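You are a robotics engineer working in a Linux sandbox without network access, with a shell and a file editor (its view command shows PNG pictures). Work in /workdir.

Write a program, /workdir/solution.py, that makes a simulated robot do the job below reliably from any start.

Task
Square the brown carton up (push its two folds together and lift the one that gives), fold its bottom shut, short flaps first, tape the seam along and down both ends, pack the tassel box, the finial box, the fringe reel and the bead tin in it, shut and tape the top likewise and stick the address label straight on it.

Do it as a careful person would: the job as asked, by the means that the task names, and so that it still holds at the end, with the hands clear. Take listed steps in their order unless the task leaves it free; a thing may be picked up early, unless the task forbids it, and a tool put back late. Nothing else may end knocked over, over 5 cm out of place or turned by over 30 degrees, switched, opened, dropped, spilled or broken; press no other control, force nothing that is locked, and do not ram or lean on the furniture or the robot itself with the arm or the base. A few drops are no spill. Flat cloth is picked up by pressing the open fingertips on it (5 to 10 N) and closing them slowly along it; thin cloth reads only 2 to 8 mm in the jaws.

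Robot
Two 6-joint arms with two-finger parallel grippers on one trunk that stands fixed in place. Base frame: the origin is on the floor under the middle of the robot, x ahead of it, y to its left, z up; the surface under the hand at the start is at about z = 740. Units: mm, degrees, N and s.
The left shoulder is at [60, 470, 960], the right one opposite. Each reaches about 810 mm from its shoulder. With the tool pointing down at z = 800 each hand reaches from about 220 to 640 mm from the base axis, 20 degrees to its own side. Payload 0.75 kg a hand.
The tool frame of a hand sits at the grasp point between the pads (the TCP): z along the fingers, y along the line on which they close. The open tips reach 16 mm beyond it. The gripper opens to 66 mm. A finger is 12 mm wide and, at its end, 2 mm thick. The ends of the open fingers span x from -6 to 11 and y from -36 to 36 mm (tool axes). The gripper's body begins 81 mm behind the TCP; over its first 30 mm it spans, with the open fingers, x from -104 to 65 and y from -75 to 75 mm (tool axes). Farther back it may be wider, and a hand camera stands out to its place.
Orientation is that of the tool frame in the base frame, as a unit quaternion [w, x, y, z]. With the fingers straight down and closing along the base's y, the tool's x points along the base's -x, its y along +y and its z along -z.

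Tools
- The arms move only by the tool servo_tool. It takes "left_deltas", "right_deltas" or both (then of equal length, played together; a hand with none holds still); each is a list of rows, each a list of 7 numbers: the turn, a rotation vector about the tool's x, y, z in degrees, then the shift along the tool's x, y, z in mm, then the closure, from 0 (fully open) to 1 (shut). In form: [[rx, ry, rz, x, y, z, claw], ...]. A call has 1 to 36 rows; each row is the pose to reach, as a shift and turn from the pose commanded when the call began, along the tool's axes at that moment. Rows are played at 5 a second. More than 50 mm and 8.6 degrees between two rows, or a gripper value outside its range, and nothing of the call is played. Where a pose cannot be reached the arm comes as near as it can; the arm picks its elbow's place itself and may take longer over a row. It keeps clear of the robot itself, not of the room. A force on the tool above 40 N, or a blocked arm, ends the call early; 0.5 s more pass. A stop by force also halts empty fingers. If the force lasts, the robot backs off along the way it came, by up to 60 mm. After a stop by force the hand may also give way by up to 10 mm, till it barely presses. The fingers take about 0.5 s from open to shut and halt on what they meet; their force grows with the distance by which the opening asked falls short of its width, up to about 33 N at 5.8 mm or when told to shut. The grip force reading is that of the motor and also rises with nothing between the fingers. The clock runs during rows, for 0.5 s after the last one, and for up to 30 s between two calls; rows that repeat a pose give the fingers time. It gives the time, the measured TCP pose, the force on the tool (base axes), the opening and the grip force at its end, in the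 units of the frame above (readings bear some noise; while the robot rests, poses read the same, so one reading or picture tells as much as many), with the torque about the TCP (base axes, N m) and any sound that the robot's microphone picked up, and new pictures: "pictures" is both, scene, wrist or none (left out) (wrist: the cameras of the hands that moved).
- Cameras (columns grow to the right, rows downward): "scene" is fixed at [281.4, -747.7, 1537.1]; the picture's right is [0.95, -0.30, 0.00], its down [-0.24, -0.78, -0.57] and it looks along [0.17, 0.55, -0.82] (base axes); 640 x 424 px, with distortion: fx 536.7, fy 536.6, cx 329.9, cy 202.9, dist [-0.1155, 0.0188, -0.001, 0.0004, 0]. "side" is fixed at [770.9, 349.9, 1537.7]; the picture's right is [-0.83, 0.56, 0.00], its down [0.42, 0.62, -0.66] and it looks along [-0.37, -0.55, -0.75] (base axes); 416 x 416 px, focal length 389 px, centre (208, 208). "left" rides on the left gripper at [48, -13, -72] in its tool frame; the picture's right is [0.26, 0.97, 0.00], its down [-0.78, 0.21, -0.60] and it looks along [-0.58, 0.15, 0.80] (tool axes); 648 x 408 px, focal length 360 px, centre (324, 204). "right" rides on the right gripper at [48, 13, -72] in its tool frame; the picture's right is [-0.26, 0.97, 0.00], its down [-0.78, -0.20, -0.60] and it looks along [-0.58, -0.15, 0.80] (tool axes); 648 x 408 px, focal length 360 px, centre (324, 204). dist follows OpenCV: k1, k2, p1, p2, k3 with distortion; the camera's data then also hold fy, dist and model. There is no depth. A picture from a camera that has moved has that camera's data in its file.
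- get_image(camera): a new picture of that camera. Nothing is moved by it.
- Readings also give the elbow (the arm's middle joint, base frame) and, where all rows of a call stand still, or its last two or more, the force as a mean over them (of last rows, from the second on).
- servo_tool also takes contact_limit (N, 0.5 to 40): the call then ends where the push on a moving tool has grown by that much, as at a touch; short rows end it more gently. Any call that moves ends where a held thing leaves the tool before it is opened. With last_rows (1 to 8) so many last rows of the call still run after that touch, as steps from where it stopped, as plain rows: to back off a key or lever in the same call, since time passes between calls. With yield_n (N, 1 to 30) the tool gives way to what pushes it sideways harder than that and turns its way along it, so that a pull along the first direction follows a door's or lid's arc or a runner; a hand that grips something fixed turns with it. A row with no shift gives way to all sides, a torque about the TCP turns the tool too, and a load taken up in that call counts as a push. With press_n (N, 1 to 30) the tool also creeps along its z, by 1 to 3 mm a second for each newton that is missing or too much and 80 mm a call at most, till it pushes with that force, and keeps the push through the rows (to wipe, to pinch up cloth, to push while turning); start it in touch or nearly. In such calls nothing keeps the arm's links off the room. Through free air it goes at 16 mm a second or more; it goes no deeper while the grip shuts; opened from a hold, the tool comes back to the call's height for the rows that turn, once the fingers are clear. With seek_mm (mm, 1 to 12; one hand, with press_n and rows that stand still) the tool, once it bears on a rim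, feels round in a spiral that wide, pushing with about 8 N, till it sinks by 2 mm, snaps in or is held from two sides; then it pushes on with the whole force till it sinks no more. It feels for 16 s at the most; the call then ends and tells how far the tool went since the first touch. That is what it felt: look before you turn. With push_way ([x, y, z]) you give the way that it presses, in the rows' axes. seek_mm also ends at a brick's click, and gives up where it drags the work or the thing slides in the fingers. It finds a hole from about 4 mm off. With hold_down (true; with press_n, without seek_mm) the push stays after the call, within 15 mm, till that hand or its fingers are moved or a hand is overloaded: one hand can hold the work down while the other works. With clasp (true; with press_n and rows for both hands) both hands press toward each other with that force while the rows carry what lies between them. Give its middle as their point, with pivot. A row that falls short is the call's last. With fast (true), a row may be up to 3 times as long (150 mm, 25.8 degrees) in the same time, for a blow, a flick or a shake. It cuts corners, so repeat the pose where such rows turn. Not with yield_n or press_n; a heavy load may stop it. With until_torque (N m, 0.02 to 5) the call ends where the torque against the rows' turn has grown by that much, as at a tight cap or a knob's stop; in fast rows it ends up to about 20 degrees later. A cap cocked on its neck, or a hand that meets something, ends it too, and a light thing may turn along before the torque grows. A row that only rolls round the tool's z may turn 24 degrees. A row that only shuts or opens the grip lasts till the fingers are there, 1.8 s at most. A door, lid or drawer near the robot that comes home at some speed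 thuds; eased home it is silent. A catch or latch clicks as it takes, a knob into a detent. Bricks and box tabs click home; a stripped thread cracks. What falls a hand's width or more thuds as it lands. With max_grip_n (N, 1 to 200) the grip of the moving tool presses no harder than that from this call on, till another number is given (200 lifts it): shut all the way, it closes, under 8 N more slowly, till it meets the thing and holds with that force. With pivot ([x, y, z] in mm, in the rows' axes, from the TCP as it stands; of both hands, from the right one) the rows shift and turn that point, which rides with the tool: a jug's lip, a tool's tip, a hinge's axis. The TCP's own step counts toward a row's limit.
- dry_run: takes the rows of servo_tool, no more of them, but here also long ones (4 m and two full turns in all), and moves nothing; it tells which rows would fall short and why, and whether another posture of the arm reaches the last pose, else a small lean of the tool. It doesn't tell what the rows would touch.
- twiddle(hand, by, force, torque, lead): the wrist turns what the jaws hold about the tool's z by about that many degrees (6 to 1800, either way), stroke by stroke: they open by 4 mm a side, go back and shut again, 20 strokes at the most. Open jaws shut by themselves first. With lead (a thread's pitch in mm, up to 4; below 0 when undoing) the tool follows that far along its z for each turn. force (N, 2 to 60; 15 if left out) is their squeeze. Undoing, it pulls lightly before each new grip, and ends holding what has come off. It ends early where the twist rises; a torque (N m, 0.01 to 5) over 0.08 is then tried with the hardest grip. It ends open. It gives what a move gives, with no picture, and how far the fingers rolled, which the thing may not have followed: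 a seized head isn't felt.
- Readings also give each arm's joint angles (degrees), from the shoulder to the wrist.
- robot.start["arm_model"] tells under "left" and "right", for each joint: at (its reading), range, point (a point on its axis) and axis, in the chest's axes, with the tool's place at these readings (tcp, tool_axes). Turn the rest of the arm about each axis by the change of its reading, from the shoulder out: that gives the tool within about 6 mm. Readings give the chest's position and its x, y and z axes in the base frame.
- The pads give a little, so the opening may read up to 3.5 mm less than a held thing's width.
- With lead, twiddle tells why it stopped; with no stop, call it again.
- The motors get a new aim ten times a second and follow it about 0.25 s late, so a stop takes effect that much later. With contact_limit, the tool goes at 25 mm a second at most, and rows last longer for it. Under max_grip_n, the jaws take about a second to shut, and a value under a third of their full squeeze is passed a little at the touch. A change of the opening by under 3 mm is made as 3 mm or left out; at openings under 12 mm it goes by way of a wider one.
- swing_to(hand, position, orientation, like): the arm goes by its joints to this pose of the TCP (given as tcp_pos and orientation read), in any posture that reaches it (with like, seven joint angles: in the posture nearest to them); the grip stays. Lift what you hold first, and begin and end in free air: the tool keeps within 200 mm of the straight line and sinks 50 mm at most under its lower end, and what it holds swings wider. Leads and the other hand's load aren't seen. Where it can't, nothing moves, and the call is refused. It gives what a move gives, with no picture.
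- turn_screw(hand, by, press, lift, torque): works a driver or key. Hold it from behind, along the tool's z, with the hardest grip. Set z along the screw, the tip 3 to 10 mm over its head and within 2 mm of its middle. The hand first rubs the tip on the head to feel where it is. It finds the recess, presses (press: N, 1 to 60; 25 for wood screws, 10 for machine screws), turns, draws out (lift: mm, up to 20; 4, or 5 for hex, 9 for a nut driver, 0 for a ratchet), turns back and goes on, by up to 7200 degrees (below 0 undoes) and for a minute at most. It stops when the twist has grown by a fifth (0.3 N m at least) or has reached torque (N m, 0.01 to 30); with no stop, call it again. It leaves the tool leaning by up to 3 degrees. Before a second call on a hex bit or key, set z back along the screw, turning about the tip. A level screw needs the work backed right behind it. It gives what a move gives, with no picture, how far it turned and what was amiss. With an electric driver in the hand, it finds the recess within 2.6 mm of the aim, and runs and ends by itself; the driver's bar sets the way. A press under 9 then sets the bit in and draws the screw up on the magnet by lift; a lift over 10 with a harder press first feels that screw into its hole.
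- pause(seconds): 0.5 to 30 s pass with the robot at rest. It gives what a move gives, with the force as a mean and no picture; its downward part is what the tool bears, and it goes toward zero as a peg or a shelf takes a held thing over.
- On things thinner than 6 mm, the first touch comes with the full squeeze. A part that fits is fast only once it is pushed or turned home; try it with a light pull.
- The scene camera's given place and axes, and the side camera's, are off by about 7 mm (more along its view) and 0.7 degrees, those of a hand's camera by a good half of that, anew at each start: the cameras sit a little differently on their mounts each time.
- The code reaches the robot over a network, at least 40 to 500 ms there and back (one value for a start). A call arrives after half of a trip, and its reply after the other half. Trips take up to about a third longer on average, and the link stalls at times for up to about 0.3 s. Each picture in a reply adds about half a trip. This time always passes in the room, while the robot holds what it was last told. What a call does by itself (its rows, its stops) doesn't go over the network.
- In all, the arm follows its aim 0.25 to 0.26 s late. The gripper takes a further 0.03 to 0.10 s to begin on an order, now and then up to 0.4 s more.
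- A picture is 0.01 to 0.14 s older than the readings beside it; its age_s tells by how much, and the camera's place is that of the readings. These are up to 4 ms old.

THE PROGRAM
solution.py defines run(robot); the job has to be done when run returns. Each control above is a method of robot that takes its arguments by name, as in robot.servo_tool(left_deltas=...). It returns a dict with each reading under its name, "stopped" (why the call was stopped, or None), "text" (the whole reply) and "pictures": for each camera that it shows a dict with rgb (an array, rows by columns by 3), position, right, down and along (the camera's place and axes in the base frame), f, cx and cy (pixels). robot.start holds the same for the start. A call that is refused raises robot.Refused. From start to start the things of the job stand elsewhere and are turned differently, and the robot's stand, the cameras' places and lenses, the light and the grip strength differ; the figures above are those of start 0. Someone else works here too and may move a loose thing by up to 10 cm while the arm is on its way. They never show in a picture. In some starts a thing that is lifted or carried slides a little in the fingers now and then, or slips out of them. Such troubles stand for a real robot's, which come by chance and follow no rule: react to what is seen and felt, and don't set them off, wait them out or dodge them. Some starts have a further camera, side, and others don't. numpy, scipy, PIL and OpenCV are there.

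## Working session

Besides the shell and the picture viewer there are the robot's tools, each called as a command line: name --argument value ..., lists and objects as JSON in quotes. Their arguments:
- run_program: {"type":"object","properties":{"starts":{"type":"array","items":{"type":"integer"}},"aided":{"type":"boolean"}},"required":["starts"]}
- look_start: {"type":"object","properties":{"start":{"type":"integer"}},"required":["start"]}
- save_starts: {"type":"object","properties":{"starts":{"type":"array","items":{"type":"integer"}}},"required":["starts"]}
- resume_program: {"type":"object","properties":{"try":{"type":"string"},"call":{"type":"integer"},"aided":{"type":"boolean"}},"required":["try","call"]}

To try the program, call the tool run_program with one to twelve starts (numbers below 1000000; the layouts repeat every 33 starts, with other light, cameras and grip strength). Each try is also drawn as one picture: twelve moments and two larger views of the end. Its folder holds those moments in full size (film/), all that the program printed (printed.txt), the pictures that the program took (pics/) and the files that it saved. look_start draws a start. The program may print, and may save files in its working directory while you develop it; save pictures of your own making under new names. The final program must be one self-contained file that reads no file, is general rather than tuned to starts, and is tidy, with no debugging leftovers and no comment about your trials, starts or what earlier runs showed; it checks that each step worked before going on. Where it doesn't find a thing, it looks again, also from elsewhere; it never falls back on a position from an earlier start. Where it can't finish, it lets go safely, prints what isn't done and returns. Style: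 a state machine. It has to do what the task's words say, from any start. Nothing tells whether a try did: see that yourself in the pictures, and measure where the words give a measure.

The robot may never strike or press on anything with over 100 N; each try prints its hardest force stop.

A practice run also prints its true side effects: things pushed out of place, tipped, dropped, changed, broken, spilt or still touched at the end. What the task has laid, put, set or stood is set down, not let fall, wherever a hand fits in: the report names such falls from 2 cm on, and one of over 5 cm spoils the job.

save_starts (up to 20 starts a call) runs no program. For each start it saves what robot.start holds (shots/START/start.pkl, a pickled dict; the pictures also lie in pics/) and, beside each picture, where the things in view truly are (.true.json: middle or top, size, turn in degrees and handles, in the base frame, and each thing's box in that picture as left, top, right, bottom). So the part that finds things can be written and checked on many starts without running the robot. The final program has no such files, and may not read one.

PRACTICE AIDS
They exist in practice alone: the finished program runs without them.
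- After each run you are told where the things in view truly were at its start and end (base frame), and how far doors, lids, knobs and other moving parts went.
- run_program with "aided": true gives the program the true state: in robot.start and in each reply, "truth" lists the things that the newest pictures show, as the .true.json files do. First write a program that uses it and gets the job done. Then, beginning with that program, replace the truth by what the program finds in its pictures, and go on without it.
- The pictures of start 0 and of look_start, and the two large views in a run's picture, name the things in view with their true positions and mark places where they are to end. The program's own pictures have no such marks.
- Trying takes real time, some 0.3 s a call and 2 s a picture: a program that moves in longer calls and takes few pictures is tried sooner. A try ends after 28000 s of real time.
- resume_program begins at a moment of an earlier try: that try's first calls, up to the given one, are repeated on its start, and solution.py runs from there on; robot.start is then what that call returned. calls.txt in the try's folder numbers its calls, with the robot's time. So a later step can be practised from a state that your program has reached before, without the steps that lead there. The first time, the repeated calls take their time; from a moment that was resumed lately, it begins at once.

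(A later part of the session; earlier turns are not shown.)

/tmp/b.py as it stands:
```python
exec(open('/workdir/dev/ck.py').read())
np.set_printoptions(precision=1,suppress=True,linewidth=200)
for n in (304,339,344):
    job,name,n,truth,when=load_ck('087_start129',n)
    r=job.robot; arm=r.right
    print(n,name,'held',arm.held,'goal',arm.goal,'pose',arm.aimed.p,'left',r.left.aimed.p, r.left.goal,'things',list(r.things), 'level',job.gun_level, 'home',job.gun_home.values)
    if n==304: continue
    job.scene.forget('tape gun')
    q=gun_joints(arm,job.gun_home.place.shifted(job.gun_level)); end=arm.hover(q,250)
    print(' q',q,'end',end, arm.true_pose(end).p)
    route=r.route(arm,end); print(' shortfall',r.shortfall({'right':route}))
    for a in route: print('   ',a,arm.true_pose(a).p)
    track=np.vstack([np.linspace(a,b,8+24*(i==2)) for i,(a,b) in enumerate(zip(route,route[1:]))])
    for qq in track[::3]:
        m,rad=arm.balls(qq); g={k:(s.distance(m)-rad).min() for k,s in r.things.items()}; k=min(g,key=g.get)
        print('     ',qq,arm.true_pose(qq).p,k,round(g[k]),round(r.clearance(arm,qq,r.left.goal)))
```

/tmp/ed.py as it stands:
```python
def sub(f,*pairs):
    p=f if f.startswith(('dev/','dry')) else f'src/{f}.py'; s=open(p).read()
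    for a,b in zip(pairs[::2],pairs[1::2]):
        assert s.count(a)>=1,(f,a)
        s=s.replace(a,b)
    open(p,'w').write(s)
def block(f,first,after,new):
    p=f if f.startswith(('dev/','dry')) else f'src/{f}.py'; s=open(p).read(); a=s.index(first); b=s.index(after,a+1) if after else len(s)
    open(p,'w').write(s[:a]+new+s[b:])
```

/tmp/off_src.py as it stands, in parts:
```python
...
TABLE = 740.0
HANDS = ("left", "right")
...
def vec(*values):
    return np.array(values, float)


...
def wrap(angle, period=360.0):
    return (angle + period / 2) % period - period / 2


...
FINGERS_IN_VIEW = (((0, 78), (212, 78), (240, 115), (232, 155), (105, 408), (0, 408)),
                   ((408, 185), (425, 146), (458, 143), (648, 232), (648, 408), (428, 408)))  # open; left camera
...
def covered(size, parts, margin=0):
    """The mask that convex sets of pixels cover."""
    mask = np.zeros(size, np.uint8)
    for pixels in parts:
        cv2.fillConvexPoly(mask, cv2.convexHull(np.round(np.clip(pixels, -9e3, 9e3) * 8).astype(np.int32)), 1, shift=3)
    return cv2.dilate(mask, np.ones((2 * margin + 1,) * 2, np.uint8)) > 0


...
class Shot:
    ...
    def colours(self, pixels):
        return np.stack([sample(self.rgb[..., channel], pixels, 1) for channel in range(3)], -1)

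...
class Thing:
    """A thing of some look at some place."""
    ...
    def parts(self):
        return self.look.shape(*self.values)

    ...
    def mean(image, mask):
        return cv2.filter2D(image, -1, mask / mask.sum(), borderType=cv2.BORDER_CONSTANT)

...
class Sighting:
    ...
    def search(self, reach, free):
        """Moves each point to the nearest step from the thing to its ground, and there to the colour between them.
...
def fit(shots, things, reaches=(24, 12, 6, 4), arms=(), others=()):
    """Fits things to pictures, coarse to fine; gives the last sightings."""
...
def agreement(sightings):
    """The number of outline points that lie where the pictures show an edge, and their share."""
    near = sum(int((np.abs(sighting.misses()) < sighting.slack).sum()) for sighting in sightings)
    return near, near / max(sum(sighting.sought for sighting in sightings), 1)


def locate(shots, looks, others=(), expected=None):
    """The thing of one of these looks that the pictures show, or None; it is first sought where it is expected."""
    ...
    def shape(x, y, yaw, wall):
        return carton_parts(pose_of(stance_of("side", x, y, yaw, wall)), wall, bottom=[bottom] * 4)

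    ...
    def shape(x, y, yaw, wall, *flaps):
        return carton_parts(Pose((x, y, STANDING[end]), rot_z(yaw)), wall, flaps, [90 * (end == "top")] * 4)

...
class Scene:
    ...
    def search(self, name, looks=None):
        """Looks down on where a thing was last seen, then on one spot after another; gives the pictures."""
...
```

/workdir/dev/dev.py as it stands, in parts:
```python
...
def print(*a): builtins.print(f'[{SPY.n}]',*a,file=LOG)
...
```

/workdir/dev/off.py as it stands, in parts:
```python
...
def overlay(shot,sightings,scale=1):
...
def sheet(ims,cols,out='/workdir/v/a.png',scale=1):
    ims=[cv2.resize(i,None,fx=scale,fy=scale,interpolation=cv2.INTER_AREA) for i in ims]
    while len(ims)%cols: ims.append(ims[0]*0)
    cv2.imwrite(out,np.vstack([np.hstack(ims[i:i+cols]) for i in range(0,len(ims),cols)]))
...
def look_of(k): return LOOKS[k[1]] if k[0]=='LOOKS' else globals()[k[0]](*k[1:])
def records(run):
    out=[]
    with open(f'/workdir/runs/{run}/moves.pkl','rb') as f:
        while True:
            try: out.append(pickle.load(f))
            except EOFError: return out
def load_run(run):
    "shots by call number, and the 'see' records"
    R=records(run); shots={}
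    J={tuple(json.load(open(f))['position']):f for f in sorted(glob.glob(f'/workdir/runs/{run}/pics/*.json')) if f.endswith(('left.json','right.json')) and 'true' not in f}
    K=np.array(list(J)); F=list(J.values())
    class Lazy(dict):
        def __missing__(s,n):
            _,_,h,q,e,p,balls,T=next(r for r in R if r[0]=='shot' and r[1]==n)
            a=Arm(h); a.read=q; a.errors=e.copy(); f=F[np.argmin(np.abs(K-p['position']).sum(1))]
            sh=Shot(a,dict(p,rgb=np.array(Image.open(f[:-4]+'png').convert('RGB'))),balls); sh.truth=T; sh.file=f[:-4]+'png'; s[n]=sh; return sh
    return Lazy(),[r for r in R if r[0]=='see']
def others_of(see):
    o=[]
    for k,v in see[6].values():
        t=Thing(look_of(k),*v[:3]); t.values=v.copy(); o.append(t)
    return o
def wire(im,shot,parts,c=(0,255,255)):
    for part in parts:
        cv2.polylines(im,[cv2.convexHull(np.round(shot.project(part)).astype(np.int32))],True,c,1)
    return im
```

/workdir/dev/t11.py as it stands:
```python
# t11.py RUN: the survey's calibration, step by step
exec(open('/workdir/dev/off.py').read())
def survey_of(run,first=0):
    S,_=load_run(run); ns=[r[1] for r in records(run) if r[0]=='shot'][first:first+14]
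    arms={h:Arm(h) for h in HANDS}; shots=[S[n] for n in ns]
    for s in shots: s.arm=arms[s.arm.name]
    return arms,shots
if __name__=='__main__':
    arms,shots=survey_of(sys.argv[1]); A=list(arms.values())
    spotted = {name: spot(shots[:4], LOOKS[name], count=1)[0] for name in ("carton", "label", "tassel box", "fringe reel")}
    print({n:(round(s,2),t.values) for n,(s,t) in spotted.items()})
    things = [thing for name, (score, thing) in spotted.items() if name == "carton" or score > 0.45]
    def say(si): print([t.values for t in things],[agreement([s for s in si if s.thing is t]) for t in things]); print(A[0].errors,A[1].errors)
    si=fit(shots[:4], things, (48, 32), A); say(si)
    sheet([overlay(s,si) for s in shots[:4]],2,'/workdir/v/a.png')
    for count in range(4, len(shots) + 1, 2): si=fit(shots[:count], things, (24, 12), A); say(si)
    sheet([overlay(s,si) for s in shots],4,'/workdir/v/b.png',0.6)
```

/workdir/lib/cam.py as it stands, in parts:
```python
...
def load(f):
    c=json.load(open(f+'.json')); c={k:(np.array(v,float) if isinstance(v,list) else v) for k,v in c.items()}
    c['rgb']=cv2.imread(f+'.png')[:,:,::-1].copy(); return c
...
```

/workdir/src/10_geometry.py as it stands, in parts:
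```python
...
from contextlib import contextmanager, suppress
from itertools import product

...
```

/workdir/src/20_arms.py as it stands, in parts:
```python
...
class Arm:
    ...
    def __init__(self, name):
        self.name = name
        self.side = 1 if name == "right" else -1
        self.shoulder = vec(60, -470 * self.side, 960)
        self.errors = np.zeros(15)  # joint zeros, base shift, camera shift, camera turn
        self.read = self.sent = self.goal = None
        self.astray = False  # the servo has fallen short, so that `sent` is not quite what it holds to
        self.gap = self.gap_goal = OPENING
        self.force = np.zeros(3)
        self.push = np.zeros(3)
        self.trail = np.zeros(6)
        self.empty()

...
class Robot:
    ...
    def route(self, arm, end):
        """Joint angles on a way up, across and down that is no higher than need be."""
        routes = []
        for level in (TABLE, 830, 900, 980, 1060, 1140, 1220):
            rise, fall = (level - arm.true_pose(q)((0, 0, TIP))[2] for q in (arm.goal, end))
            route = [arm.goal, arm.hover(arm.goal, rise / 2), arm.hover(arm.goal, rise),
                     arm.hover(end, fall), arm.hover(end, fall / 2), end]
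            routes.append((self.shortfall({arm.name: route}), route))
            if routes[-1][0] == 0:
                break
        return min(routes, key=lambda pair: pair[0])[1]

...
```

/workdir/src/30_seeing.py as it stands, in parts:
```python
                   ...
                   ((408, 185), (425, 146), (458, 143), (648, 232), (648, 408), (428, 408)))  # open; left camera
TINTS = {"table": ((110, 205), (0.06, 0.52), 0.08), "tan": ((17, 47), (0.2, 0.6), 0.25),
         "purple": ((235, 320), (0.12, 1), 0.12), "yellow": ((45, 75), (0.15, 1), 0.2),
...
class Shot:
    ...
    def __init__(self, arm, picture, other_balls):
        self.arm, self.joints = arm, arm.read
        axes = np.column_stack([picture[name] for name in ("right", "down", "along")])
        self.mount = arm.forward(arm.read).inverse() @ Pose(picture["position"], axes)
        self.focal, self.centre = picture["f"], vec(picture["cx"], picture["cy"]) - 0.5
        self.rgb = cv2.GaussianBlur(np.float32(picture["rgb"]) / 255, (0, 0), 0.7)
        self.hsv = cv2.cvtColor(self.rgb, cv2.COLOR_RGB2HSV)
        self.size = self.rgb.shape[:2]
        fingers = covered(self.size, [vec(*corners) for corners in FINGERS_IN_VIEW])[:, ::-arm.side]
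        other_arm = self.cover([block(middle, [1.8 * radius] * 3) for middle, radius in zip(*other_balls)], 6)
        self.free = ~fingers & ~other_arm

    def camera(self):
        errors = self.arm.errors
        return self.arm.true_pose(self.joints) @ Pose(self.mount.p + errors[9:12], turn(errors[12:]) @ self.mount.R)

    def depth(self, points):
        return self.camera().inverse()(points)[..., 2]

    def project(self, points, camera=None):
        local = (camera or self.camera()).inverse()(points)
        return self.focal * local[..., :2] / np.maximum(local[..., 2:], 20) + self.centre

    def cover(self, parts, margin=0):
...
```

```bash
cd /workdir && cat dev/t12.py; cat dev/dev.py; cat runs/087_start137/printed.txt | head
```

```text
# t12.py k globs: calibration on recorded surveys, with the errors made k times as large anew at random
A0=__import__('sys').argv[1:]; __name__='x'
exec(open('/workdir/dev/t11.py').read())
_fe=fit_errors; LOG=[]
def fit_errors(*a):
    r=_fe(*a); LOG.append(round(float(r[0]),2)); return r
k=float(A0[0]); rng=np.random.default_rng(int(time.time()))
for run in sorted(p.split('/')[-1] for g in A0[1:] for p in glob.glob('/workdir/runs/'+g)):
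    try: arms,shots=survey_of(run); assert len(shots)==14
    except Exception as e: continue
    later=[r for r in records(run) if r[0]=='shot'][14:]; A=list(arms.values()); t0=time.time(); LOG.clear()
    ref={h:next((r[4] for r in later if r[2]==h),None) for h in HANDS}; want={}
    if k:
        for h,a in arms.items():
            want[h]=rng.normal(size=6)*vec(1,.3,.3,3,1.6,2.2)*k
            for s in shots:
                if s.arm is a: s.joints=s.joints+ref[h][:6]-want[h]
    try: seen=calibrate(shots,A)
    except Trouble as e: print(run,'FAIL',LOG,*want.values()); continue
    print(run,LOG,len(seen),*want.values(),'' if k else [a.errors[:6] for a in A],f'{time.time()-t0:.0f}s',flush=True)
# ---------------------------------------------------------------- dev wrapper (not part of the final program)
import pickle, glob, sys, traceback, builtins, time as _time
np.set_printoptions(precision=1,suppress=True,linewidth=200)
LOG=open('log.txt','a',buffering=1); REC=open('moves.pkl','ab',buffering=0)
def print(*a): builtins.print(f'[{SPY.n}]',*a,file=LOG)
TN={'label':'address label','carton':'brown carton','tape gun':'red tape gun',**{g:g for g in GOODS}}
STACK=[]; CFG=dict(fallback=False,stop=None,peek=True,calls=650,real=6000); T0=_time.time()
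class Spy:
    def __init__(s,r): s.r=r; s.start=r.start; s.Refused=r.Refused; s.n=s.moved=0; s.t=0; s.truth={}; s.when={}; s.see(r.start)
    def see(s,r):
        s.t=r.get('time',s.t)
        if r.get('pictures'):
            T={t['name']:t for t in r.get('truth',[])}; I=T.get('brown carton inside')
            if I and 'brown carton' not in T:
                x,y,z=I['top']; h=heading(I['yaw']+90)
                for z0,k,zf,tilt in ((828.5,45,742,0),(748,86.75,792,90),(921,-86.75,876,90)):
                    if abs(z-z0)<2.6: T['brown carton']=dict(centre=[x+k*h[0],y+k*h[1],zf],yaw=I['yaw'],tilt=tilt)
            for n,t in T.items(): s.truth[n]=t; s.when[n]=s.n
    def __getattr__(s,k):
        def f(**kw):
            s.n+=1
            if s.n>CFG['calls'] or _time.time()-T0>CFG['real']: print('LIMIT'); raise Stop
            try: r=getattr(s.r,k)(**kw)
            except s.Refused as e: print('   REFUSED',k,str(e)[:200]); raise
            s.see(r); s.last=r
            if k!='get_image': s.moved=s.n
            ex=[l for l in r['text'].split('\n') if not l.startswith(('time','left_','right_','chest','right joints','left joints','stops so far','taken'))]
            if ex: print('   !',STACK[-1:],[e[:150] for e in ex])
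            return r
        return f
    def fresh(s): return {n:t for n,t in s.truth.items() if s.when.get(n,1e9)>=s.moved}
def keyed(fn):
    f=globals()[fn]
    def g(*a):
        l=f(*a); l.key=(fn,*a); return l
    globals()[fn]=g
keyed('lying_look'); keyed('sheet_look'); keyed('standing_look')
for _n,_l in LOOKS.items(): _l.key=('LOOKS',_n)
def look_of(k): return LOOKS[k[1]] if k[0]=='LOOKS' else globals()[k[0]](*k[1:])
class Pk(pickle.Pickler):
    def persistent_id(s,o):
        if isinstance(o,Look): return ('look',o.key)
        if isinstance(o,Spy): return ('spy',)
        if isinstance(o,Shot): return ('none',)
        if isinstance(o,type) and globals().get(o.__name__) is o and o.__module__==Pose.__module__: return ('cls',o.__name__)
class Unpk(pickle.Unpickler):
    def persistent_load(s,k): return look_of(k[1]) if k[0]=='look' else SPY if k[0]=='spy' else None if k[0]=='none' else globals()[k[1]]
def true_carton(T):
    "(kind, x, y, yaw, wall, upper flaps by name)"
    F=T.get('brown carton')
    if not F: return None
    now={''.join(w[0] for w in n[13:].replace(' flap','').split()):t['now'] for n,t in T.items() if 'now' in t and n.startswith('brown')}
    wall=now.get('lw',now.get('rw',90)); yaw=wrap(F['yaw']+180-90)+90
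    if F['tilt']<20: return 'lying',*F['centre'][:2],yaw,wall,now
    if abs(F['tilt']-90)>15: return 'tilted',*F['centre'][:2],yaw,wall,now
    end='bottom' if F['centre'][2]>835 else 'top'; c,s=cos_sin(wall)
    p=on_table(*F['centre'][:2],yaw)((-c*85,(s*85+1.75)*(1 if end=='top' else -1),0))
    return end,*p[:2].round(1).tolist(),yaw,wall,now
def say_carton(T):
    c=true_carton(T)
    return '? '+str(T.get('brown carton left wall',{}).get('now')) if not c else f'{c[0]} {c[1]:.0f} {c[2]:.0f} {c[3]:.0f} z{T["brown carton"]["centre"][2]:.0f} t{T["brown carton"]["tilt"]} '+' '.join(f'{k}={v:.0f}' for k,v in sorted(c[5].items()) if k not in('bw','rw'))
def true_thing(name,T):
    if name=='carton':
        c=true_carton(T)
        if not c or c[0]=='tilted': return None
        if c[0]=='lying': t=Thing(lying_look(c[4],1),*c[1:4]); return t
        e=c[0][0]; f=[c[5].get(k+e,45) for k in 'flbr']; t=Thing(standing_look(c[0],(f[1]+f[3])/2,f[0],f[2]),*c[1:4]); return t
    u=T.get(TN[name])
    return u and Thing(LOOKS[name],*u['centre'][:2],wrap(u['yaw']+90*(name=='label')) if len(LOOKS[name].yaws)>1 else 0)
def off_truth(name,thing,T):
    u=true_thing(name,T)
    if not u or not thing: return u,None
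    d=thing.values[:3]-u.values[:3]-(T.get('gauge') or {}).get('d',0); d[2]=wrap(d[2],180 if 'box' in name else 360)
    return u,d
_snap=snap
def snap(robot,arm):
    shot=_snap(robot,arm); shot.n=SPY.n; o=robot.other(arm); p=dict(SPY.last['pictures'][arm.name]); p.pop('rgb')
    pickle.dump(('shot',SPY.n,arm.name,arm.read,arm.errors.copy(),p,o.balls(o.read),SPY.fresh()),REC); return shot
_see=Scene.see
def see(s,name,shots,looks=None):
    exp=s[name].values.copy() if name in s.things else None; t0=_time.process_time()
    pickle.dump(('see',SPY.n,name,[h.n for h in shots],[l.key for l in looks or [LOOKS[name]]],exp,{n:(t.look.key,t.values.copy()) for n,t in s.things.items() if n!=name}),REC)
    ok=_see(s,name,shots,looks); T=SPY.fresh(); u,d=off_truth(name,s[name] if ok else None,T)
    print(f'   see {name}',s[name].values if ok else 'NOT FOUND','off',d,f'cpu{_time.process_time()-t0:.1f}',say_carton(T) if name=='carton' else '')
    if u and (d is None or np.abs(d).max()>9 or len(u.values)!=len(s[name].values)):
        print('   VISION FAIL',name,u.values)
        if CFG['fallback']: s.note(name,u); return True
    return ok
Scene.see=see
_calibrate=calibrate
def calibrate(shots,arms):
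    t0=_time.process_time(); seen=_calibrate(shots,arms)
    print(f'   calibrated cpu{_time.process_time()-t0:.0f}',{n:off_truth(n,t,SPY.truth)[1] for n,t in seen.items()}); pickle.dump({**{TN[n]:dict(centre=list(t.values[:2]),yaw=t.values[2]-{'carton':180,'label':90}.get(n,0)) for n,t in seen.items()},**SPY.truth},open('truth0.pkl','wb'))
    if 'brown carton' in SPY.truth: SPY.truth['gauge']=dict(d=off_truth('carton',seen['carton'],SPY.truth)[1])
    return seen
_move=Robot.move
def move(s,*legs,**kw):
    n0=SPY.n
    try: return _move(s,*legs,**kw)
    finally: pickle.dump(('move',SPY.n,tuple(STACK),sys._getframe(1).f_lineno,{h:dict(tip=a.pose((0,0,TIP)),goal=a.goal,lag=a.pose(a.point)-a.aimed(a.point),turn=rotvec_of(a.pose.R@a.aimed.R.T),F=a.force,push=a.push,gap=a.gap,q=a.read) for h,a in s.arms.items()}),REC)
Robot.move=move
def peek(tag):
    if CFG['peek']:
        for c in ('scene','side'):
            if c in SPY.start.get('pictures',{}) or CFG.get('side'): SPY.get_image(camera=c)
        print(f'   after {tag}:',say_carton(SPY.fresh()))
def traced(owner,fn,look=False):
    f=getattr(owner,fn) if owner else globals()[fn]
    def g(*a,**k):
        STACK.append(fn)
        try: return f(*a,**k)
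        finally:
            STACK.pop()
            if look: peek(fn)
    setattr(owner,fn,g) if owner else globals().__setitem__(fn,g)
for _f in 'drag_carton start_folds square_carton turn_carton slide_carton fold_short_flaps fold_long_flaps tape_seam stow take_label stick_label'.split(): traced(None,_f,True)
def with_shot(fn,opening):
    f=globals()[fn]
    def g(robot,*a):
        r=f(robot,*a)
        if CFG['peek']:
            if opening: robot.set_gap(robot.left,OPENING)
            snap(robot,robot.right); snap(robot,robot.left); print('   extra shot after',fn)
        return r
    globals()[fn]=g
for _f in 'take_gun feel_handle return_gun hover_over_gun look_from hold_down'.split(): traced(None,_f)
for _f in 'hover pick put'.split(): traced(Hold,_f)
class Stop(Exception): pass
def told(fn):
    f=globals()[fn]
    def g(*a):
        r=f(*a); print('   ',fn,r); return r
    globals()[fn]=g
told('is_shut'); told('tape_share'); told('fold_short_flaps'); told('tape_seam'); told('feel_handle'); told('show_label')
def stated(name):
    f=getattr(Job,name)
    def g(s):
        print(f'== {name} {s.end} t={SPY.t:.0f}')
        if CFG['stop'] in ((name,s.end),name): raise Stop
        Pk(open(f'ck{SPY.n}.pkl','wb')).dump((s,name,SPY.n,SPY.truth,SPY.when)); builtins.print(SPY.n,SPY.t,name,file=open('ck.txt','a'))
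        return f(s)
    g.__name__=name; setattr(Job,name,g)
_names=[n for n in Job.__dict__]
for _n in _names[_names.index('survey'):]:
    if callable(getattr(Job,_n)) and not _n.startswith('_'): stated(_n)
def run(robot):
    global SPY
    SPY=Spy(robot)
    try:
        if robot.start.get('time',1)>0.5:
            C=[]
            for l in open('/workdir/dev/resume.txt'):
                r,n=l.split(); C+=[(abs(float(x.split()[1])-SPY.t),r,n) for x in open(f'/workdir/runs/{r}/ck.txt') if x.split()[0]==n]
            _,r,n=min(C); CFG['side']=bool(glob.glob(f'/workdir/runs/{r}/pics/*side.png'))
            job,name,SPY.n,SPY.truth,SPY.when=Unpk(open(f'/workdir/runs/{r}/ck{n}.pkl','rb')).load(); print('resumed',r,n)
            for k,v in Job(type('L',(),{'start':pickle.load(open('/workdir/shots/0/start.pkl','rb'))})).__dict__.items(): job.__dict__.setdefault(k,v)
            if 'experiment' in globals(): return experiment(job)
            if CFG.get('relook'): job.doubts=job.doubts or [job.scene['carton'].look]
            job.survey=getattr(job,CFG.get('state',name))
        else: job=Job(SPY)
        job.run()
        print(f'END t={SPY.t:.0f}',say_carton(SPY.truth))
    except Stop: print('STOPPED')
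    except Exception: print('CRASH',traceback.format_exc()[-900:])
```

```bash
cd /workdir && cat dev/t11.py; cat > /tmp/a.py <<'EOF'
exec(open('/workdir/dev/off.py').read())
np.set_printoptions(precision=3)
run='087_start137'; R=records(run); S,sees=load_run(run); ns=[r[1] for r in R if r[0]=='shot']
ims=[]
for hand in HANDS:
    F=[]
    for n in ns:
        sh=S[n]
        if sh.arm.name!=hand: continue
        f=covered(sh.size,[vec(*c) for c in FINGERS_IN_VIEW])[:,::-sh.arm.side]; f=cv2.erode(f.astype(np.uint8),np.ones((35,35)))>0
        F.append(np.median(sh.rgb[f],axis=0))
        if len(F) in (1,4,8):
            im=(sh.rgb[:,:,::-1]*255).astype(np.uint8).copy(); cv2.drawContours(im,cv2.findContours(f.astype(np.uint8),1,1)[0],-1,(0,255,0),1); ims.append(im)
    F=np.array(F); print(hand,np.median(F,0),np.median(np.log(F[:,[0,2]]/F[:,[1]]),0)); print(np.log(F[:,[0,2]]/F[:,[1]]).T)
sheet(ims,3,scale=.7)
EOF
python3 /tmp/a.py
```

```text
# t11.py RUN: the survey's calibration, step by step
exec(open('/workdir/dev/off.py').read())
def survey_of(run,first=0):
    S,_=load_run(run); ns=[r[1] for r in records(run) if r[0]=='shot'][first:first+14]
    arms={h:Arm(h) for h in HANDS}; shots=[S[n] for n in ns]
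    for s in shots: s.arm=arms[s.arm.name]
    return arms,shots
if __name__=='__main__':
    arms,shots=survey_of(sys.argv[1]); A=list(arms.values())
    spotted = {name: spot(shots[:4], LOOKS[name], count=1)[0] for name in ("carton", "label", "tassel box", "fringe reel")}
    print({n:(round(s,2),t.values) for n,(s,t) in spotted.items()})
    things = [thing for name, (score, thing) in spotted.items() if name == "carton" or score > 0.45]
    def say(si): print([t.values for t in things],[agreement([s for s in si if s.thing is t]) for t in things]); print(A[0].errors,A[1].errors)
    si=fit(shots[:4], things, (48, 32), A); say(si)
    sheet([overlay(s,si) for s in shots[:4]],2,'/workdir/v/a.png')
    for count in range(4, len(shots) + 1, 2): si=fit(shots[:count], things, (24, 12), A); say(si)
    sheet([overlay(s,si) for s in shots],4,'/workdir/v/b.png',0.6)
left [0.186 0.186 0.178] [-0.001 -0.05 ]
[[ 0.001  0.007  0.005 -0.006 -0.006 -0.009 -0.028 -0.001 -0.     0.     0.01  -0.006 -0.001  0.007  0.01  -0.007 -0.009 -0.009 -0.012 -0.001 -0.001  0.     0.013 -0.006]
 [-0.049 -0.059 -0.116 -0.052 -0.091 -0.04  -0.191 -0.036 -0.05  -0.036 -0.052 -0.027 -0.047 -0.054 -0.106 -0.043 -0.104 -0.025 -0.183 -0.035 -0.045 -0.038 -0.053 -0.026]]
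right [0.214 0.174 0.144] [ 0.21  -0.189]
[[ 0.21   0.197  0.241  0.212  0.235  0.222  0.202  0.202  0.196  0.219  0.224  0.21   0.203  0.239  0.2    0.237  0.222  0.205  0.205  0.197  0.21   0.219]
 [-0.19  -0.171 -0.22  -0.192 -0.244 -0.25  -0.176 -0.171 -0.165 -0.202 -0.209 -0.184 -0.179 -0.222 -0.181 -0.24  -0.255 -0.176 -0.178 -0.164 -0.188 -0.206]]
```

View /workdir/v/a.png

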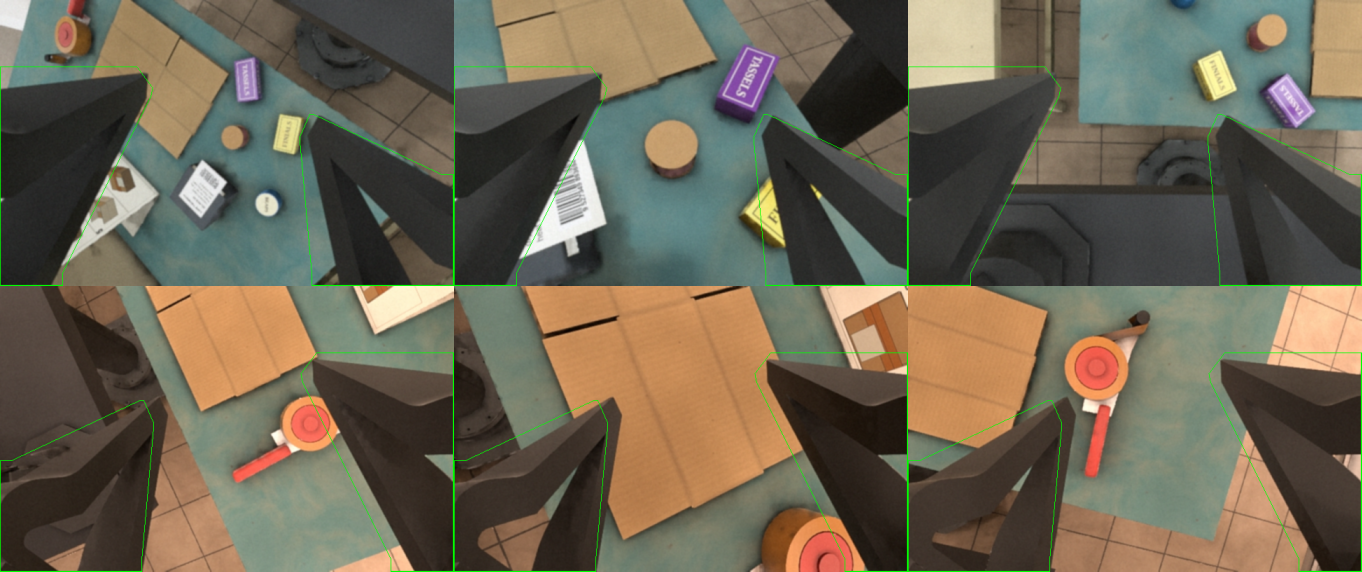

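```bash
cd /workdir && cat > /tmp/a.py <<'EOF'
exec(open('/workdir/dev/off.py').read())
np.set_printoptions(precision=3)
out=pickle.load(open('/tmp/colours.pkl','rb')); lr=lambda a:np.log(a[...,[0,2]]/a[...,[1]])
P=covered((408,648),[vec(*c) for c in FINGERS_IN_VIEW])
def variants(im):
    px=im[P]; s=px.sum(1); e=cv2.erode(P.astype(np.uint8),np.ones((35,35)))>0
    return [np.median(im[e],0),np.median(px,0),px[s<np.median(s)].mean(0),px[s<np.quantile(s,.7)].mean(0),np.median(im[130:200,20:110].reshape(-1,3),0),np.median(im[120:260,:90].reshape(-1,3),0)]
V=[];C=[]
for (s,hand),(run,F,Tb,Cd) in list(out.items())[::2]+list(out.items())[1::6]:
    R=records(run); S,_=load_run(run); ns=[r[1] for r in R if r[0]=='shot'][:14]
    ns=[n for n,r in zip(ns,[r for r in R if r[0]=='shot']) if r[2]==hand]
    V.append([lr(np.array(variants(S[n].rgb[:,::(1 if hand=='left' else -1)]))) for n in ns]); C.append(np.median(lr(Cd),0))
V=np.array(V); C=np.array(C); M=np.median(V,1)
print(V.shape,'carton sd',C.std(0))
for i in range(V.shape[2]): print(i,'mean',M[:,i].mean(0),'sd',M[:,i].std(0),'within',V[:,:,i].std(1).mean(0),'carton after',(C-M[:,i]).std(0),np.abs((C-M[:,i])-(C-M[:,i]).mean(0)).max(0))
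EOF
time python3 /tmp/a.py
```

```text
(116, 7, 6, 2) carton sd [0.036 0.042]
0 mean [-0.031 -0.006] sd [0.043 0.044] within [0.014 0.033] carton after [0.012 0.015] [0.061 0.07 ]
1 mean [-0.028 -0.005] sd [0.042 0.042] within [0.011 0.023] carton after [0.012 0.014] [0.06  0.077]
2 mean [-0.026 -0.017] sd [0.046 0.046] within [0.012 0.026] carton after [0.014 0.015] [0.065 0.072]
3 mean [-0.025 -0.019] sd [0.044 0.045] within [0.014 0.02 ] carton after [0.014 0.014] [0.065 0.065]
4 mean [-0.028 -0.019] sd [0.044 0.047] within [0.022 0.036] carton after [0.015 0.022] [0.06  0.071]
5 mean [-0.029 -0.013] sd [0.044 0.047] within [0.019 0.032] carton after [0.013 0.02 ] [0.057 0.062]
real	0m24.023s
user	0m22.799s
sys	0m1.481s
```

```bash
cd /workdir && cp -r src /tmp/src_086 && cat > /tmp/e.py <<'EOF'
exec(open('dev/ed.py').read())
sub('10_geometry','from itertools import product','from functools import cached_property\nfrom itertools import product')
sub('20_arms','''        self.read = self.sent = self.goal = None
''','''        self.greys = []  # the colours that the fingers have had in the camera's pictures
        self.read = self.sent = self.goal = None
''')
sub('30_seeing','''TINTS = {''','''FINGER_TINT = vec(0.97, 1, 1)
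TINTS = {''',
'''        self.rgb = cv2.GaussianBlur(np.float32(picture["rgb"]) / 255, (0, 0), 0.7)
        self.hsv = cv2.cvtColor(self.rgb, cv2.COLOR_RGB2HSV)
        self.size = self.rgb.shape[:2]
''','''        self.raw = cv2.GaussianBlur(np.float32(picture["rgb"]) / 255, (0, 0), 0.7)
        self.size = self.raw.shape[:2]
''',
'''        self.free = ~fingers & ~other_arm
''','''        self.free = ~fingers & ~other_arm
        arm.greys.append(np.median(self.raw[fingers], axis=0) + 1e-3)

    @cached_property
    def rgb(self):
        """The picture without the camera's colour cast, which shows in the grey fingers."""
        cast = np.median([grey / grey.mean() for grey in self.arm.greys], axis=0)
        return np.minimum(self.raw * np.float32(FINGER_TINT / cast), 1)

    @cached_property
    def hsv(self):
        return cv2.cvtColor(self.rgb, cv2.COLOR_RGB2HSV)
''')
sub('20_arms','(TABLE, 830, 900, 980, 1060, 1140, 1220)','(TABLE, 830, *range(900, 1400, 80))')
sub('dev/off.py','''balls); sh.truth=T;''','''balls); sh.truth=T; s.greys.setdefault(h,[]).extend(a.greys); a.greys=s.greys[h];''',
'''    return Lazy(),[r''','''    L=Lazy(); L.greys={}; [L[r[1]] for r in [r for r in R if r[0]=='shot'][:14]]
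    return L,[r''')
sub('dev/t11.py','for s in shots: s.arm=arms[s.arm.name]','for s in shots: arms[s.arm.name].greys=s.arm.greys; s.arm=arms[s.arm.name]')
sub('dev/dev.py',"print('resumed',r,n)","print('resumed',r,n); [a.__dict__.setdefault('greys',[]) for a in job.robot.arms.values()]")
EOF
python3 /tmp/e.py && python3 /tmp/b.py | grep -A8 shortfall | cut -c1-120; python3 dev/t12.py 0 087_start137; cat runs/087_start137/log.txt | head -20 | cut -c1-250
```

```text
 shortfall 0.0
    [-38.8 -28.4 166.  138.8  49.7   4.3] [ 344.9 -563.7 1005.3]
    [-38.8 -43.4 151.6 138.8  49.7   4.3] [ 345.5 -564.1 1186.7]
    [-38.8 -38.4 124.4 138.8  49.7   4.3] [ 347.6 -565.8 1370.5]
    [  -7.6  -31.1  125.  -169.9   51.5    0.5] [ 390.  -530.9 1368.6]
    [  -7.6  -34.3  151.  -169.9   51.5    0.5] [ 386.6 -530.5 1183.2]
    [  -7.6  -18.9  163.6 -169.9   51.5    0.5] [ 385.5 -530.4 1000.1]
      [-38.8 -28.4 166.  138.8  49.7   4.3] [ 344.9 -563.7 1005.3] platform 86 86
      [-38.8 -34.8 159.8 138.8  49.7   4.3] [ 355.  -571.5 1080.5] platform 148 148
--
 shortfall 0.0
    [-45.3 -34.7 168.4 129.1  50.9  12.2] [ 324.7 -561.1 1009.6]
    [-45.3 -48.8 152.6 129.1  50.9  12.2] [ 325.1 -561.5 1189.2]
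    [-45.3 -42.5 124.6 129.1  50.9  12.2] [ 326.9 -563.2 1371.2]
    [  -7.6  -31.1  125.  -169.9   51.5    0.5] [ 390.  -530.9 1368.6]
    [  -7.6  -34.3  151.  -169.9   51.5    0.5] [ 386.6 -530.5 1183.2]
    [  -7.6  -18.9  163.6 -169.9   51.5    0.5] [ 385.5 -530.4 1000.1]
      [-45.3 -34.7 168.4 129.1  50.9  12.2] [ 324.7 -561.1 1009.6] platform 84 84
      [-45.3 -40.8 161.6 129.1  50.9  12.2] [ 334.  -570.2 1084.1] platform 146 146
087_start137 [0.93] 7 [array([ 0.1,  0.2,  0.3,  0.2, -0.9, -3.3]), array([ 0.7, -0.2, -0. , -2.9, -0.1, -2.3])] 16s
[0] == survey bottom t=0
[23]    calibrated cpu67 {'carton': None, 'label': None, 'tassel box': None, 'fringe reel': None, 'finial box': None, 'bead tin': None}
[25]    see tape gun NOT FOUND off None cpu0.6 
[27]    see tape gun NOT FOUND off None cpu0.7 
[29]    see tape gun NOT FOUND off None cpu0.6 
[31]    see tape gun NOT FOUND off None cpu0.7 
[33]    see tape gun NOT FOUND off None cpu0.7 
[35]    see tape gun NOT FOUND off None cpu0.7 
[37]    see tape gun NOT FOUND off None cpu0.6 
[39]    see tape gun NOT FOUND off None cpu0.7 
[41]    see tape gun NOT FOUND off None cpu0.8 
[41] survey: the tape gun is nowhere to be seen
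[46] == survey bottom t=103
[69]    calibrated cpu56 {'carton': None, 'label': None, 'tassel box': None, 'fringe reel': None, 'finial box': None, 'bead tin': None}
[71]    see tape gun NOT FOUND off None cpu0.7 
[73]    see tape gun NOT FOUND off None cpu0.7 
[75]    see tape gun NOT FOUND off None cpu0.7 
[77]    see tape gun NOT FOUND off None cpu0.7 
[79]    see tape gun NOT FOUND off None cpu0.7 
[81]    see tape gun NOT FOUND off None cpu0.7 
```

```bash
cd /workdir && for r in 127 128 118 130 131 132 133 134 135 136; do echo "-- $r"; grep -v "== \|see \|is_shut\|feel_handle\|calibrated\|show_label\|fold_short_flaps True\|'heard" runs/087_start$r/log.txt | cut -c1-200 | head -14; done; cat runs/086_start127/printed.txt
```

```text
-- 127
[147]     tape_seam True
[160]     tape_share 1.0
[176]     tape_share 1.0
[301]     tape_seam True
[313]     tape_share 1.0
[337] The job is done.
[343] END t=850 ? None
-- 128
[175]     tape_seam True
[188]     tape_share 1.0
[204]     tape_share 1.0
[204]     tape_share 0.13793103448275862
[330]     tape_seam True
[343]     tape_share 1.0
[367] The job is done.
[373] END t=902 ? None
-- 118
[136]     tape_seam False
[149]     tape_share 0.896551724137931
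[186]     tape_seam False
[199]     tape_share 0.896551724137931
[237]     tape_seam True
[250]     tape_share 1.0
[266]     tape_share 1.0
[266]     tape_share 0.10344827586206896
[385]     tape_seam True
[397]     tape_share 1.0
[421] The job is done.
[427] END t=1172 ? None
-- 130
[165]     tape_seam True
[178]     tape_share 1.0
[194]     tape_share 1.0
[194]     tape_share 0.27586206896551724
[317]     tape_seam True
[329]     tape_share 1.0
[353] The job is done.
[359] END t=900 ? None
-- 131
[157]     tape_seam True
[169]     tape_share 1.0
[185]     tape_share 1.0
[185]     tape_share 0.10344827586206896
[294]    ! ['take_gun'] ['stopped in row 9 (right hand): the held thing left the tool; the commanded pose is now the measured one']
[294] tape: the right hand has lost what it held
[389]     tape_seam True
[401]     tape_share 1.0
[425] The job is done.
[431] END t=1140 ? None
-- 132
[159]     tape_seam True
[172]     tape_share 1.0
[188]     tape_share 1.0
[188]     tape_share 0.1724137931034483
[310]     tape_seam True
[322]     tape_share 1.0
[346] The job is done.
[352] END t=923 ? None
-- 133
[169]     tape_seam True
[182]     tape_share 1.0
[198]     tape_share 1.0
[198]     tape_share 0.1724137931034483
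[226]    ! ['stow'] ['stopped in row 1 (left hand): the held thing left the tool; the commanded pose is now the measured one']
[226] pack: the left hand has lost what it held
[336]     tape_seam True
[348]     tape_share 1.0
[368] The job is done.
[374] END t=940 ? None
-- 134
[164]     tape_seam True
[176]     tape_share 1.0
[192]     tape_share 1.0
[192]     tape_share 0.20689655172413793
[314]     tape_seam True
[326]     tape_share 1.0
[350] The job is done.
[356] END t=967 ? None
-- 135
[59] make_room: the finial box is not between the fingers
[168]     tape_seam True
[181]     tape_share 1.0
[197]     tape_share 1.0
[197]     tape_share 0.0
[197]     tape_share 0.06896551724137931
[320]     tape_seam True
[332]     tape_share 1.0
[356] The job is done.
[362] END t=825 ? None
-- 136
[171]     tape_seam True
[183]     tape_share 1.0
[199]     tape_share 1.0
[199]     tape_share 0.13793103448275862
[326]     tape_seam True
[338]     tape_share 1.0
[362] The job is done.
[368] END t=1015 ? None
tape: the right arm cannot reach [178. 105. 960.]
The job is done.
```

```bash
cd /workdir && cat > dev/t16.py <<'EOF'
# t16.py every globs : repeats the recorded sees offline with the current sources, against the log
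exec(open('/workdir/dev/off.py').read())
import re as _re
every=int(sys.argv[1]); D=[]
for run in sorted(p.split('/')[-1] for g in sys.argv[2:] for p in glob.glob('/workdir/runs/'+g)):
    S,sees=load_run(run); L=[l for l in open(f'/workdir/runs/{run}/log.txt') if _re.match(r'\[\d+\]    see ',l)]
    assert len(L)==len(sees)
    for see,l in list(zip(sees,L))[int(run[-1])%every::every]:
        t=locate([S[n] for n in see[3]],[look_of(k) for k in see[4]],others_of(see),None if see[5] is None else see[5][:3])
        m=_re.search(r'\[([^\]]*)\] off',l); old=m and vec(*map(float,m.group(1).split()))
        if (t is None)!=(m is None): print(run,see[1],see[2],'now',t and t.values,'was',old,flush=True); continue
        if t is None: continue
        d=t.values[:3]-old[:3]; d[2]=wrap(d[2],180); D.append(np.abs(d))
        if np.abs(d).max()>2.5 or len(old)!=len(t.values): print(run,see[1],see[2],t.values,'was',old,flush=True)
print(len(D),np.round(np.mean(D,0)*100),np.max(D,0))
EOF
(python3 dev/t16.py 2 '087_start1[123]*' > /tmp/o1.txt 2>&1 &) ; timeout 560 python3 dev/t16.py 2 '085_*' > /tmp/o2.txt 2>&1; cat /tmp/o1.txt /tmp/o2.txt
```

```text
087_start118 105 carton now None was [ 384.4 -164.7  133.8   86.9   88.9   90.    91.5   89.2]
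087_start137 27 tape gun now [ 495.8 -581.2    2.7] was None
085_start109 193 carton [ 383.9 -149.4  100.6   91.9    0.7    1.3    0.     1. ] was [ 384.4 -152.1  100.3   91.5    0.8    0.     0.     2.1]
085_start111 127 carton now [ 386.5 -163.3  134.8   87.6   90.2   90.    90.    89. ] was None
293 [ 8. 10.  4.] [1.9 2.7 0.5]
```

```bash
cd /workdir && sleep 20; cat /tmp/o1.txt; pgrep -af t16; cat > /tmp/a.py <<'EOF'
exec(open('/workdir/dev/off.py').read())
ims=[]
for run,n in (('087_start118',105),('085_start111',127)):
    S,sees=load_run(run); see=[s for s in sees if s[1]==n][0]; shots=[S[k] for k in see[3]]; print(see[4],see[5])
    for k in see[4]:
        t=Thing(look_of(k),*see[5][:3]); si=fit(shots,[t],(30,15,8,4),others=others_of(see)); print(k,t.values,agreement(si),[agreement([s]) for s in si])
        if k==see[4][0]: ims+=[wire(overlay(s,si),s,t.parts()) for s in shots]
sheet(ims,2)
EOF
python3 /tmp/a.py
```

```text
087_start118 105 carton now None was [ 384.4 -164.7  133.8   86.9   88.9   90.    91.5   89.2]
087_start137 27 tape gun now [ 495.8 -581.2    2.7] was None
087_start137 71 tape gun now [ 510.1 -584.     4.5] was None
087_start137 75 tape gun now [ 506.1 -577.8    4.6] was None
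264 [7. 6. 5.] [1.8 1.6 0.7]
[('standing_look', 'bottom', 90, 90, 90), ('standing_look', 'bottom', 90, 50.0, 50.0)] [ 386.6 -160.9  137.6   90.    90.    90.    90.    90. ]
('standing_look', 'bottom', 90, 90, 90) [ 384.7 -165.   133.8   86.5   89.    90.    88.9   89.1] (95, np.float64(0.6050955414012739)) [(67, np.float64(0.6836734693877551)), (28, np.float64(0.4745762711864407))]
('standing_look', 'bottom', 90, 50.0, 50.0) [ 383.9 -164.8  133.8   87.4   48.4   90.    54.9   89.3] (86, np.float64(0.524390243902439)) [(63, np.float64(0.5431034482758621)), (23, np.float64(0.4791666666666667))]
[('standing_look', 'bottom', 90, 90, 90), ('standing_look', 'bottom', 90, 50.0, 50.0)] [ 388.5 -161.2  136.9   90.    90.    90.    90.    90. ]
('standing_look', 'bottom', 90, 90, 90) [ 386.5 -163.4  134.9   87.6   90.2   90.    90.6   88.8] (82, np.float64(0.6212121212121212)) [(59, np.float64(0.7468354430379747)), (23, np.float64(0.4339622641509434))]
('standing_look', 'bottom', 90, 50.0, 50.0) [ 386.1 -163.7  134.9   87.8   53.6   90.    53.4   89.3] (71, np.float64(0.5298507462686567)) [(49, np.float64(0.5568181818181818)), (22, np.float64(0.4782608695652174))]
```

View /workdir/v/a.png

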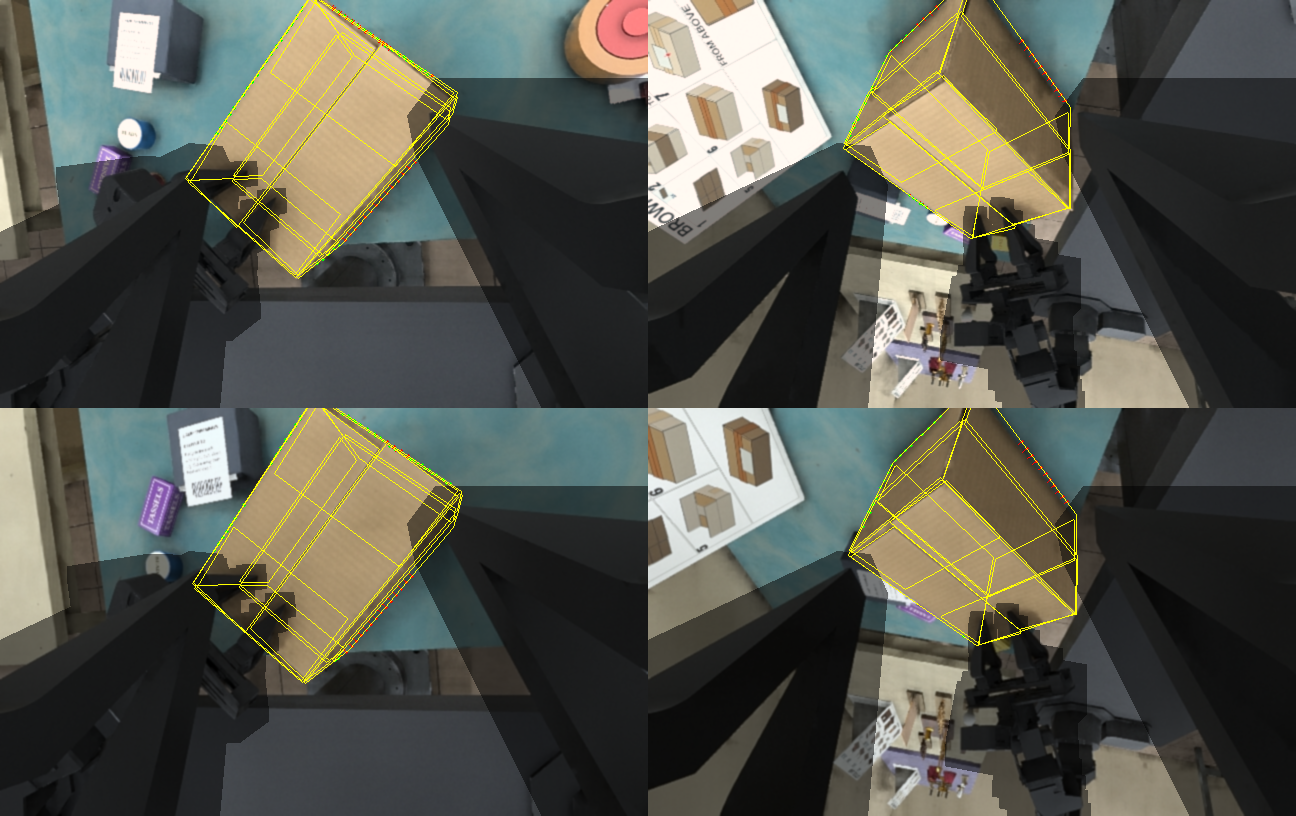

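```bash
cd /workdir && cat > dev/t17.py <<'EOF'
# t17.py globs : the best share of each recorded see from where the thing was expected
exec(open('/workdir/dev/off.py').read())
out=[]
for run in sorted(p.split('/')[-1] for g in sys.argv[2:] for p in glob.glob('/workdir/runs/'+g)):
    S,sees=load_run(run); C=[(int(l.split()[0]),l.split()[2]) for l in open(f'/workdir/runs/{run}/ck.txt')]
    for see in sees:
        if see[5] is None: continue
        shots=[S[n] for n in see[3]]; best=[]
        for k in see[4]:
            t=Thing(look_of(k),*see[5][:3]); near,share=agreement(fit(shots,[t],(30,15,8,4),others=others_of(see))); best.append((share*min(near/20,1),near,k,t.values))
        out.append((run,see[1],see[2],[c for n,c in C if n<see[1]][-1],len(shots),*max(best,key=lambda b:b[0])))
pickle.dump(out,open(sys.argv[1],'wb'))
EOF
(python3 dev/t17.py /tmp/s1.pkl '087_start1[123]*' > /tmp/o1.txt 2>&1 &) ; timeout 570 python3 dev/t17.py /tmp/s2.pkl '085_*' ; sleep 5; cat /tmp/o1.txt; cat > /tmp/a.py <<'EOF'
import pickle,numpy as np,collections
np.set_printoptions(precision=1,suppress=True,linewidth=200)
O=pickle.load(open('/tmp/s1.pkl','rb'))+pickle.load(open('/tmp/s2.pkl','rb')); G=collections.defaultdict(list)
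for run,n,name,state,k,share,near,key,v in O: G[name,state,key[1] if key[0]=='standing_look' else '',k].append(share)
for k,v in sorted(G.items()): print(k,len(v),(np.sort(v)[:4]*100).round(),round(np.median(v),2))
EOF
python3 /tmp/a.py
```

```text
('bead tin', 'make_room', '', 1) 14 [  0. 100. 100. 100.] 1.0
('bead tin', 'make_room', '', 2) 30 [91. 93. 97. 97.] 1.0
('bead tin', 'make_room', '', 3) 18 [  7.  97.  98. 100.] 1.0
('bead tin', 'pack', '', 1) 25 [  1.  94.  98. 100.] 1.0
('carton', 'check_label', 'top', 2) 22 [65. 72. 76. 77.] 0.84
('carton', 'check_tape', 'bottom', 2) 52 [72. 72. 74. 75.] 0.84
('carton', 'check_tape', 'top', 2) 48 [74. 74. 75. 75.] 0.88
('carton', 'fold_long', 'bottom', 2) 23 [73. 77. 77. 79.] 0.89
('carton', 'fold_long', 'top', 2) 24 [76. 78. 79. 81.] 0.89
('carton', 'fold_short', 'bottom', 2) 23 [74. 75. 77. 79.] 0.87
('carton', 'fold_short', 'top', 2) 46 [68. 71. 73. 75.] 0.85
('carton', 'make_room', '', 2) 29 [70. 70. 74. 75.] 0.86
('carton', 'pack', 'top', 2) 94 [62. 66. 68. 69.] 0.84
('carton', 'peel_label', 'top', 2) 3 [88. 89. 89.] 0.89
('carton', 'square_up', '', 2) 47 [81. 83. 83. 83.] 0.89
('carton', 'stand_up', 'bottom', 2) 23 [75. 75. 75. 82.] 0.9
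('carton', 'tape', 'bottom', 1) 4 [ 0. 30. 88. 90.] 0.59
('carton', 'tape', 'bottom', 2) 51 [60. 61. 63. 64.] 0.68
('carton', 'tape', 'top', 2) 50 [86. 87. 88. 88.] 0.93
('carton', 'turn_over', '', 2) 23 [39. 40. 40. 41.] 0.52
('carton', 'turn_over', 'bottom', 2) 46 [56. 57. 66. 67.] 0.78
('carton', 'turn_over', 'top', 2) 69 [71. 72. 72. 73.] 0.83
('finial box', 'make_room', '', 1) 55 [ 0.  0. 81. 81.] 1.0
('finial box', 'make_room', '', 2) 18 [90. 92. 97. 97.] 1.0
('finial box', 'pack', '', 1) 27 [ 0.  6. 84. 98.] 1.0
('fringe reel', 'make_room', '', 1) 31 [81. 82. 85. 88.] 0.95
('fringe reel', 'make_room', '', 2) 40 [81. 81. 81. 83.] 0.92
('fringe reel', 'make_room', '', 3) 2 [91. 97.] 0.94
('fringe reel', 'pack', '', 1) 23 [88. 91. 92. 93.] 0.95
('label', 'peel_label', '', 1) 25 [98. 98. 98. 98.] 0.98
('tape gun', 'put_gun_back', '', 1) 8 [20. 32. 34. 40.] 0.46
('tape gun', 'tape', '', 1) 52 [78. 83. 84. 86.] 0.99
('tassel box', 'make_room', '', 1) 75 [83. 88. 88. 92.] 1.0
('tassel box', 'pack', '', 1) 24 [96. 97. 97. 98.] 0.99
```

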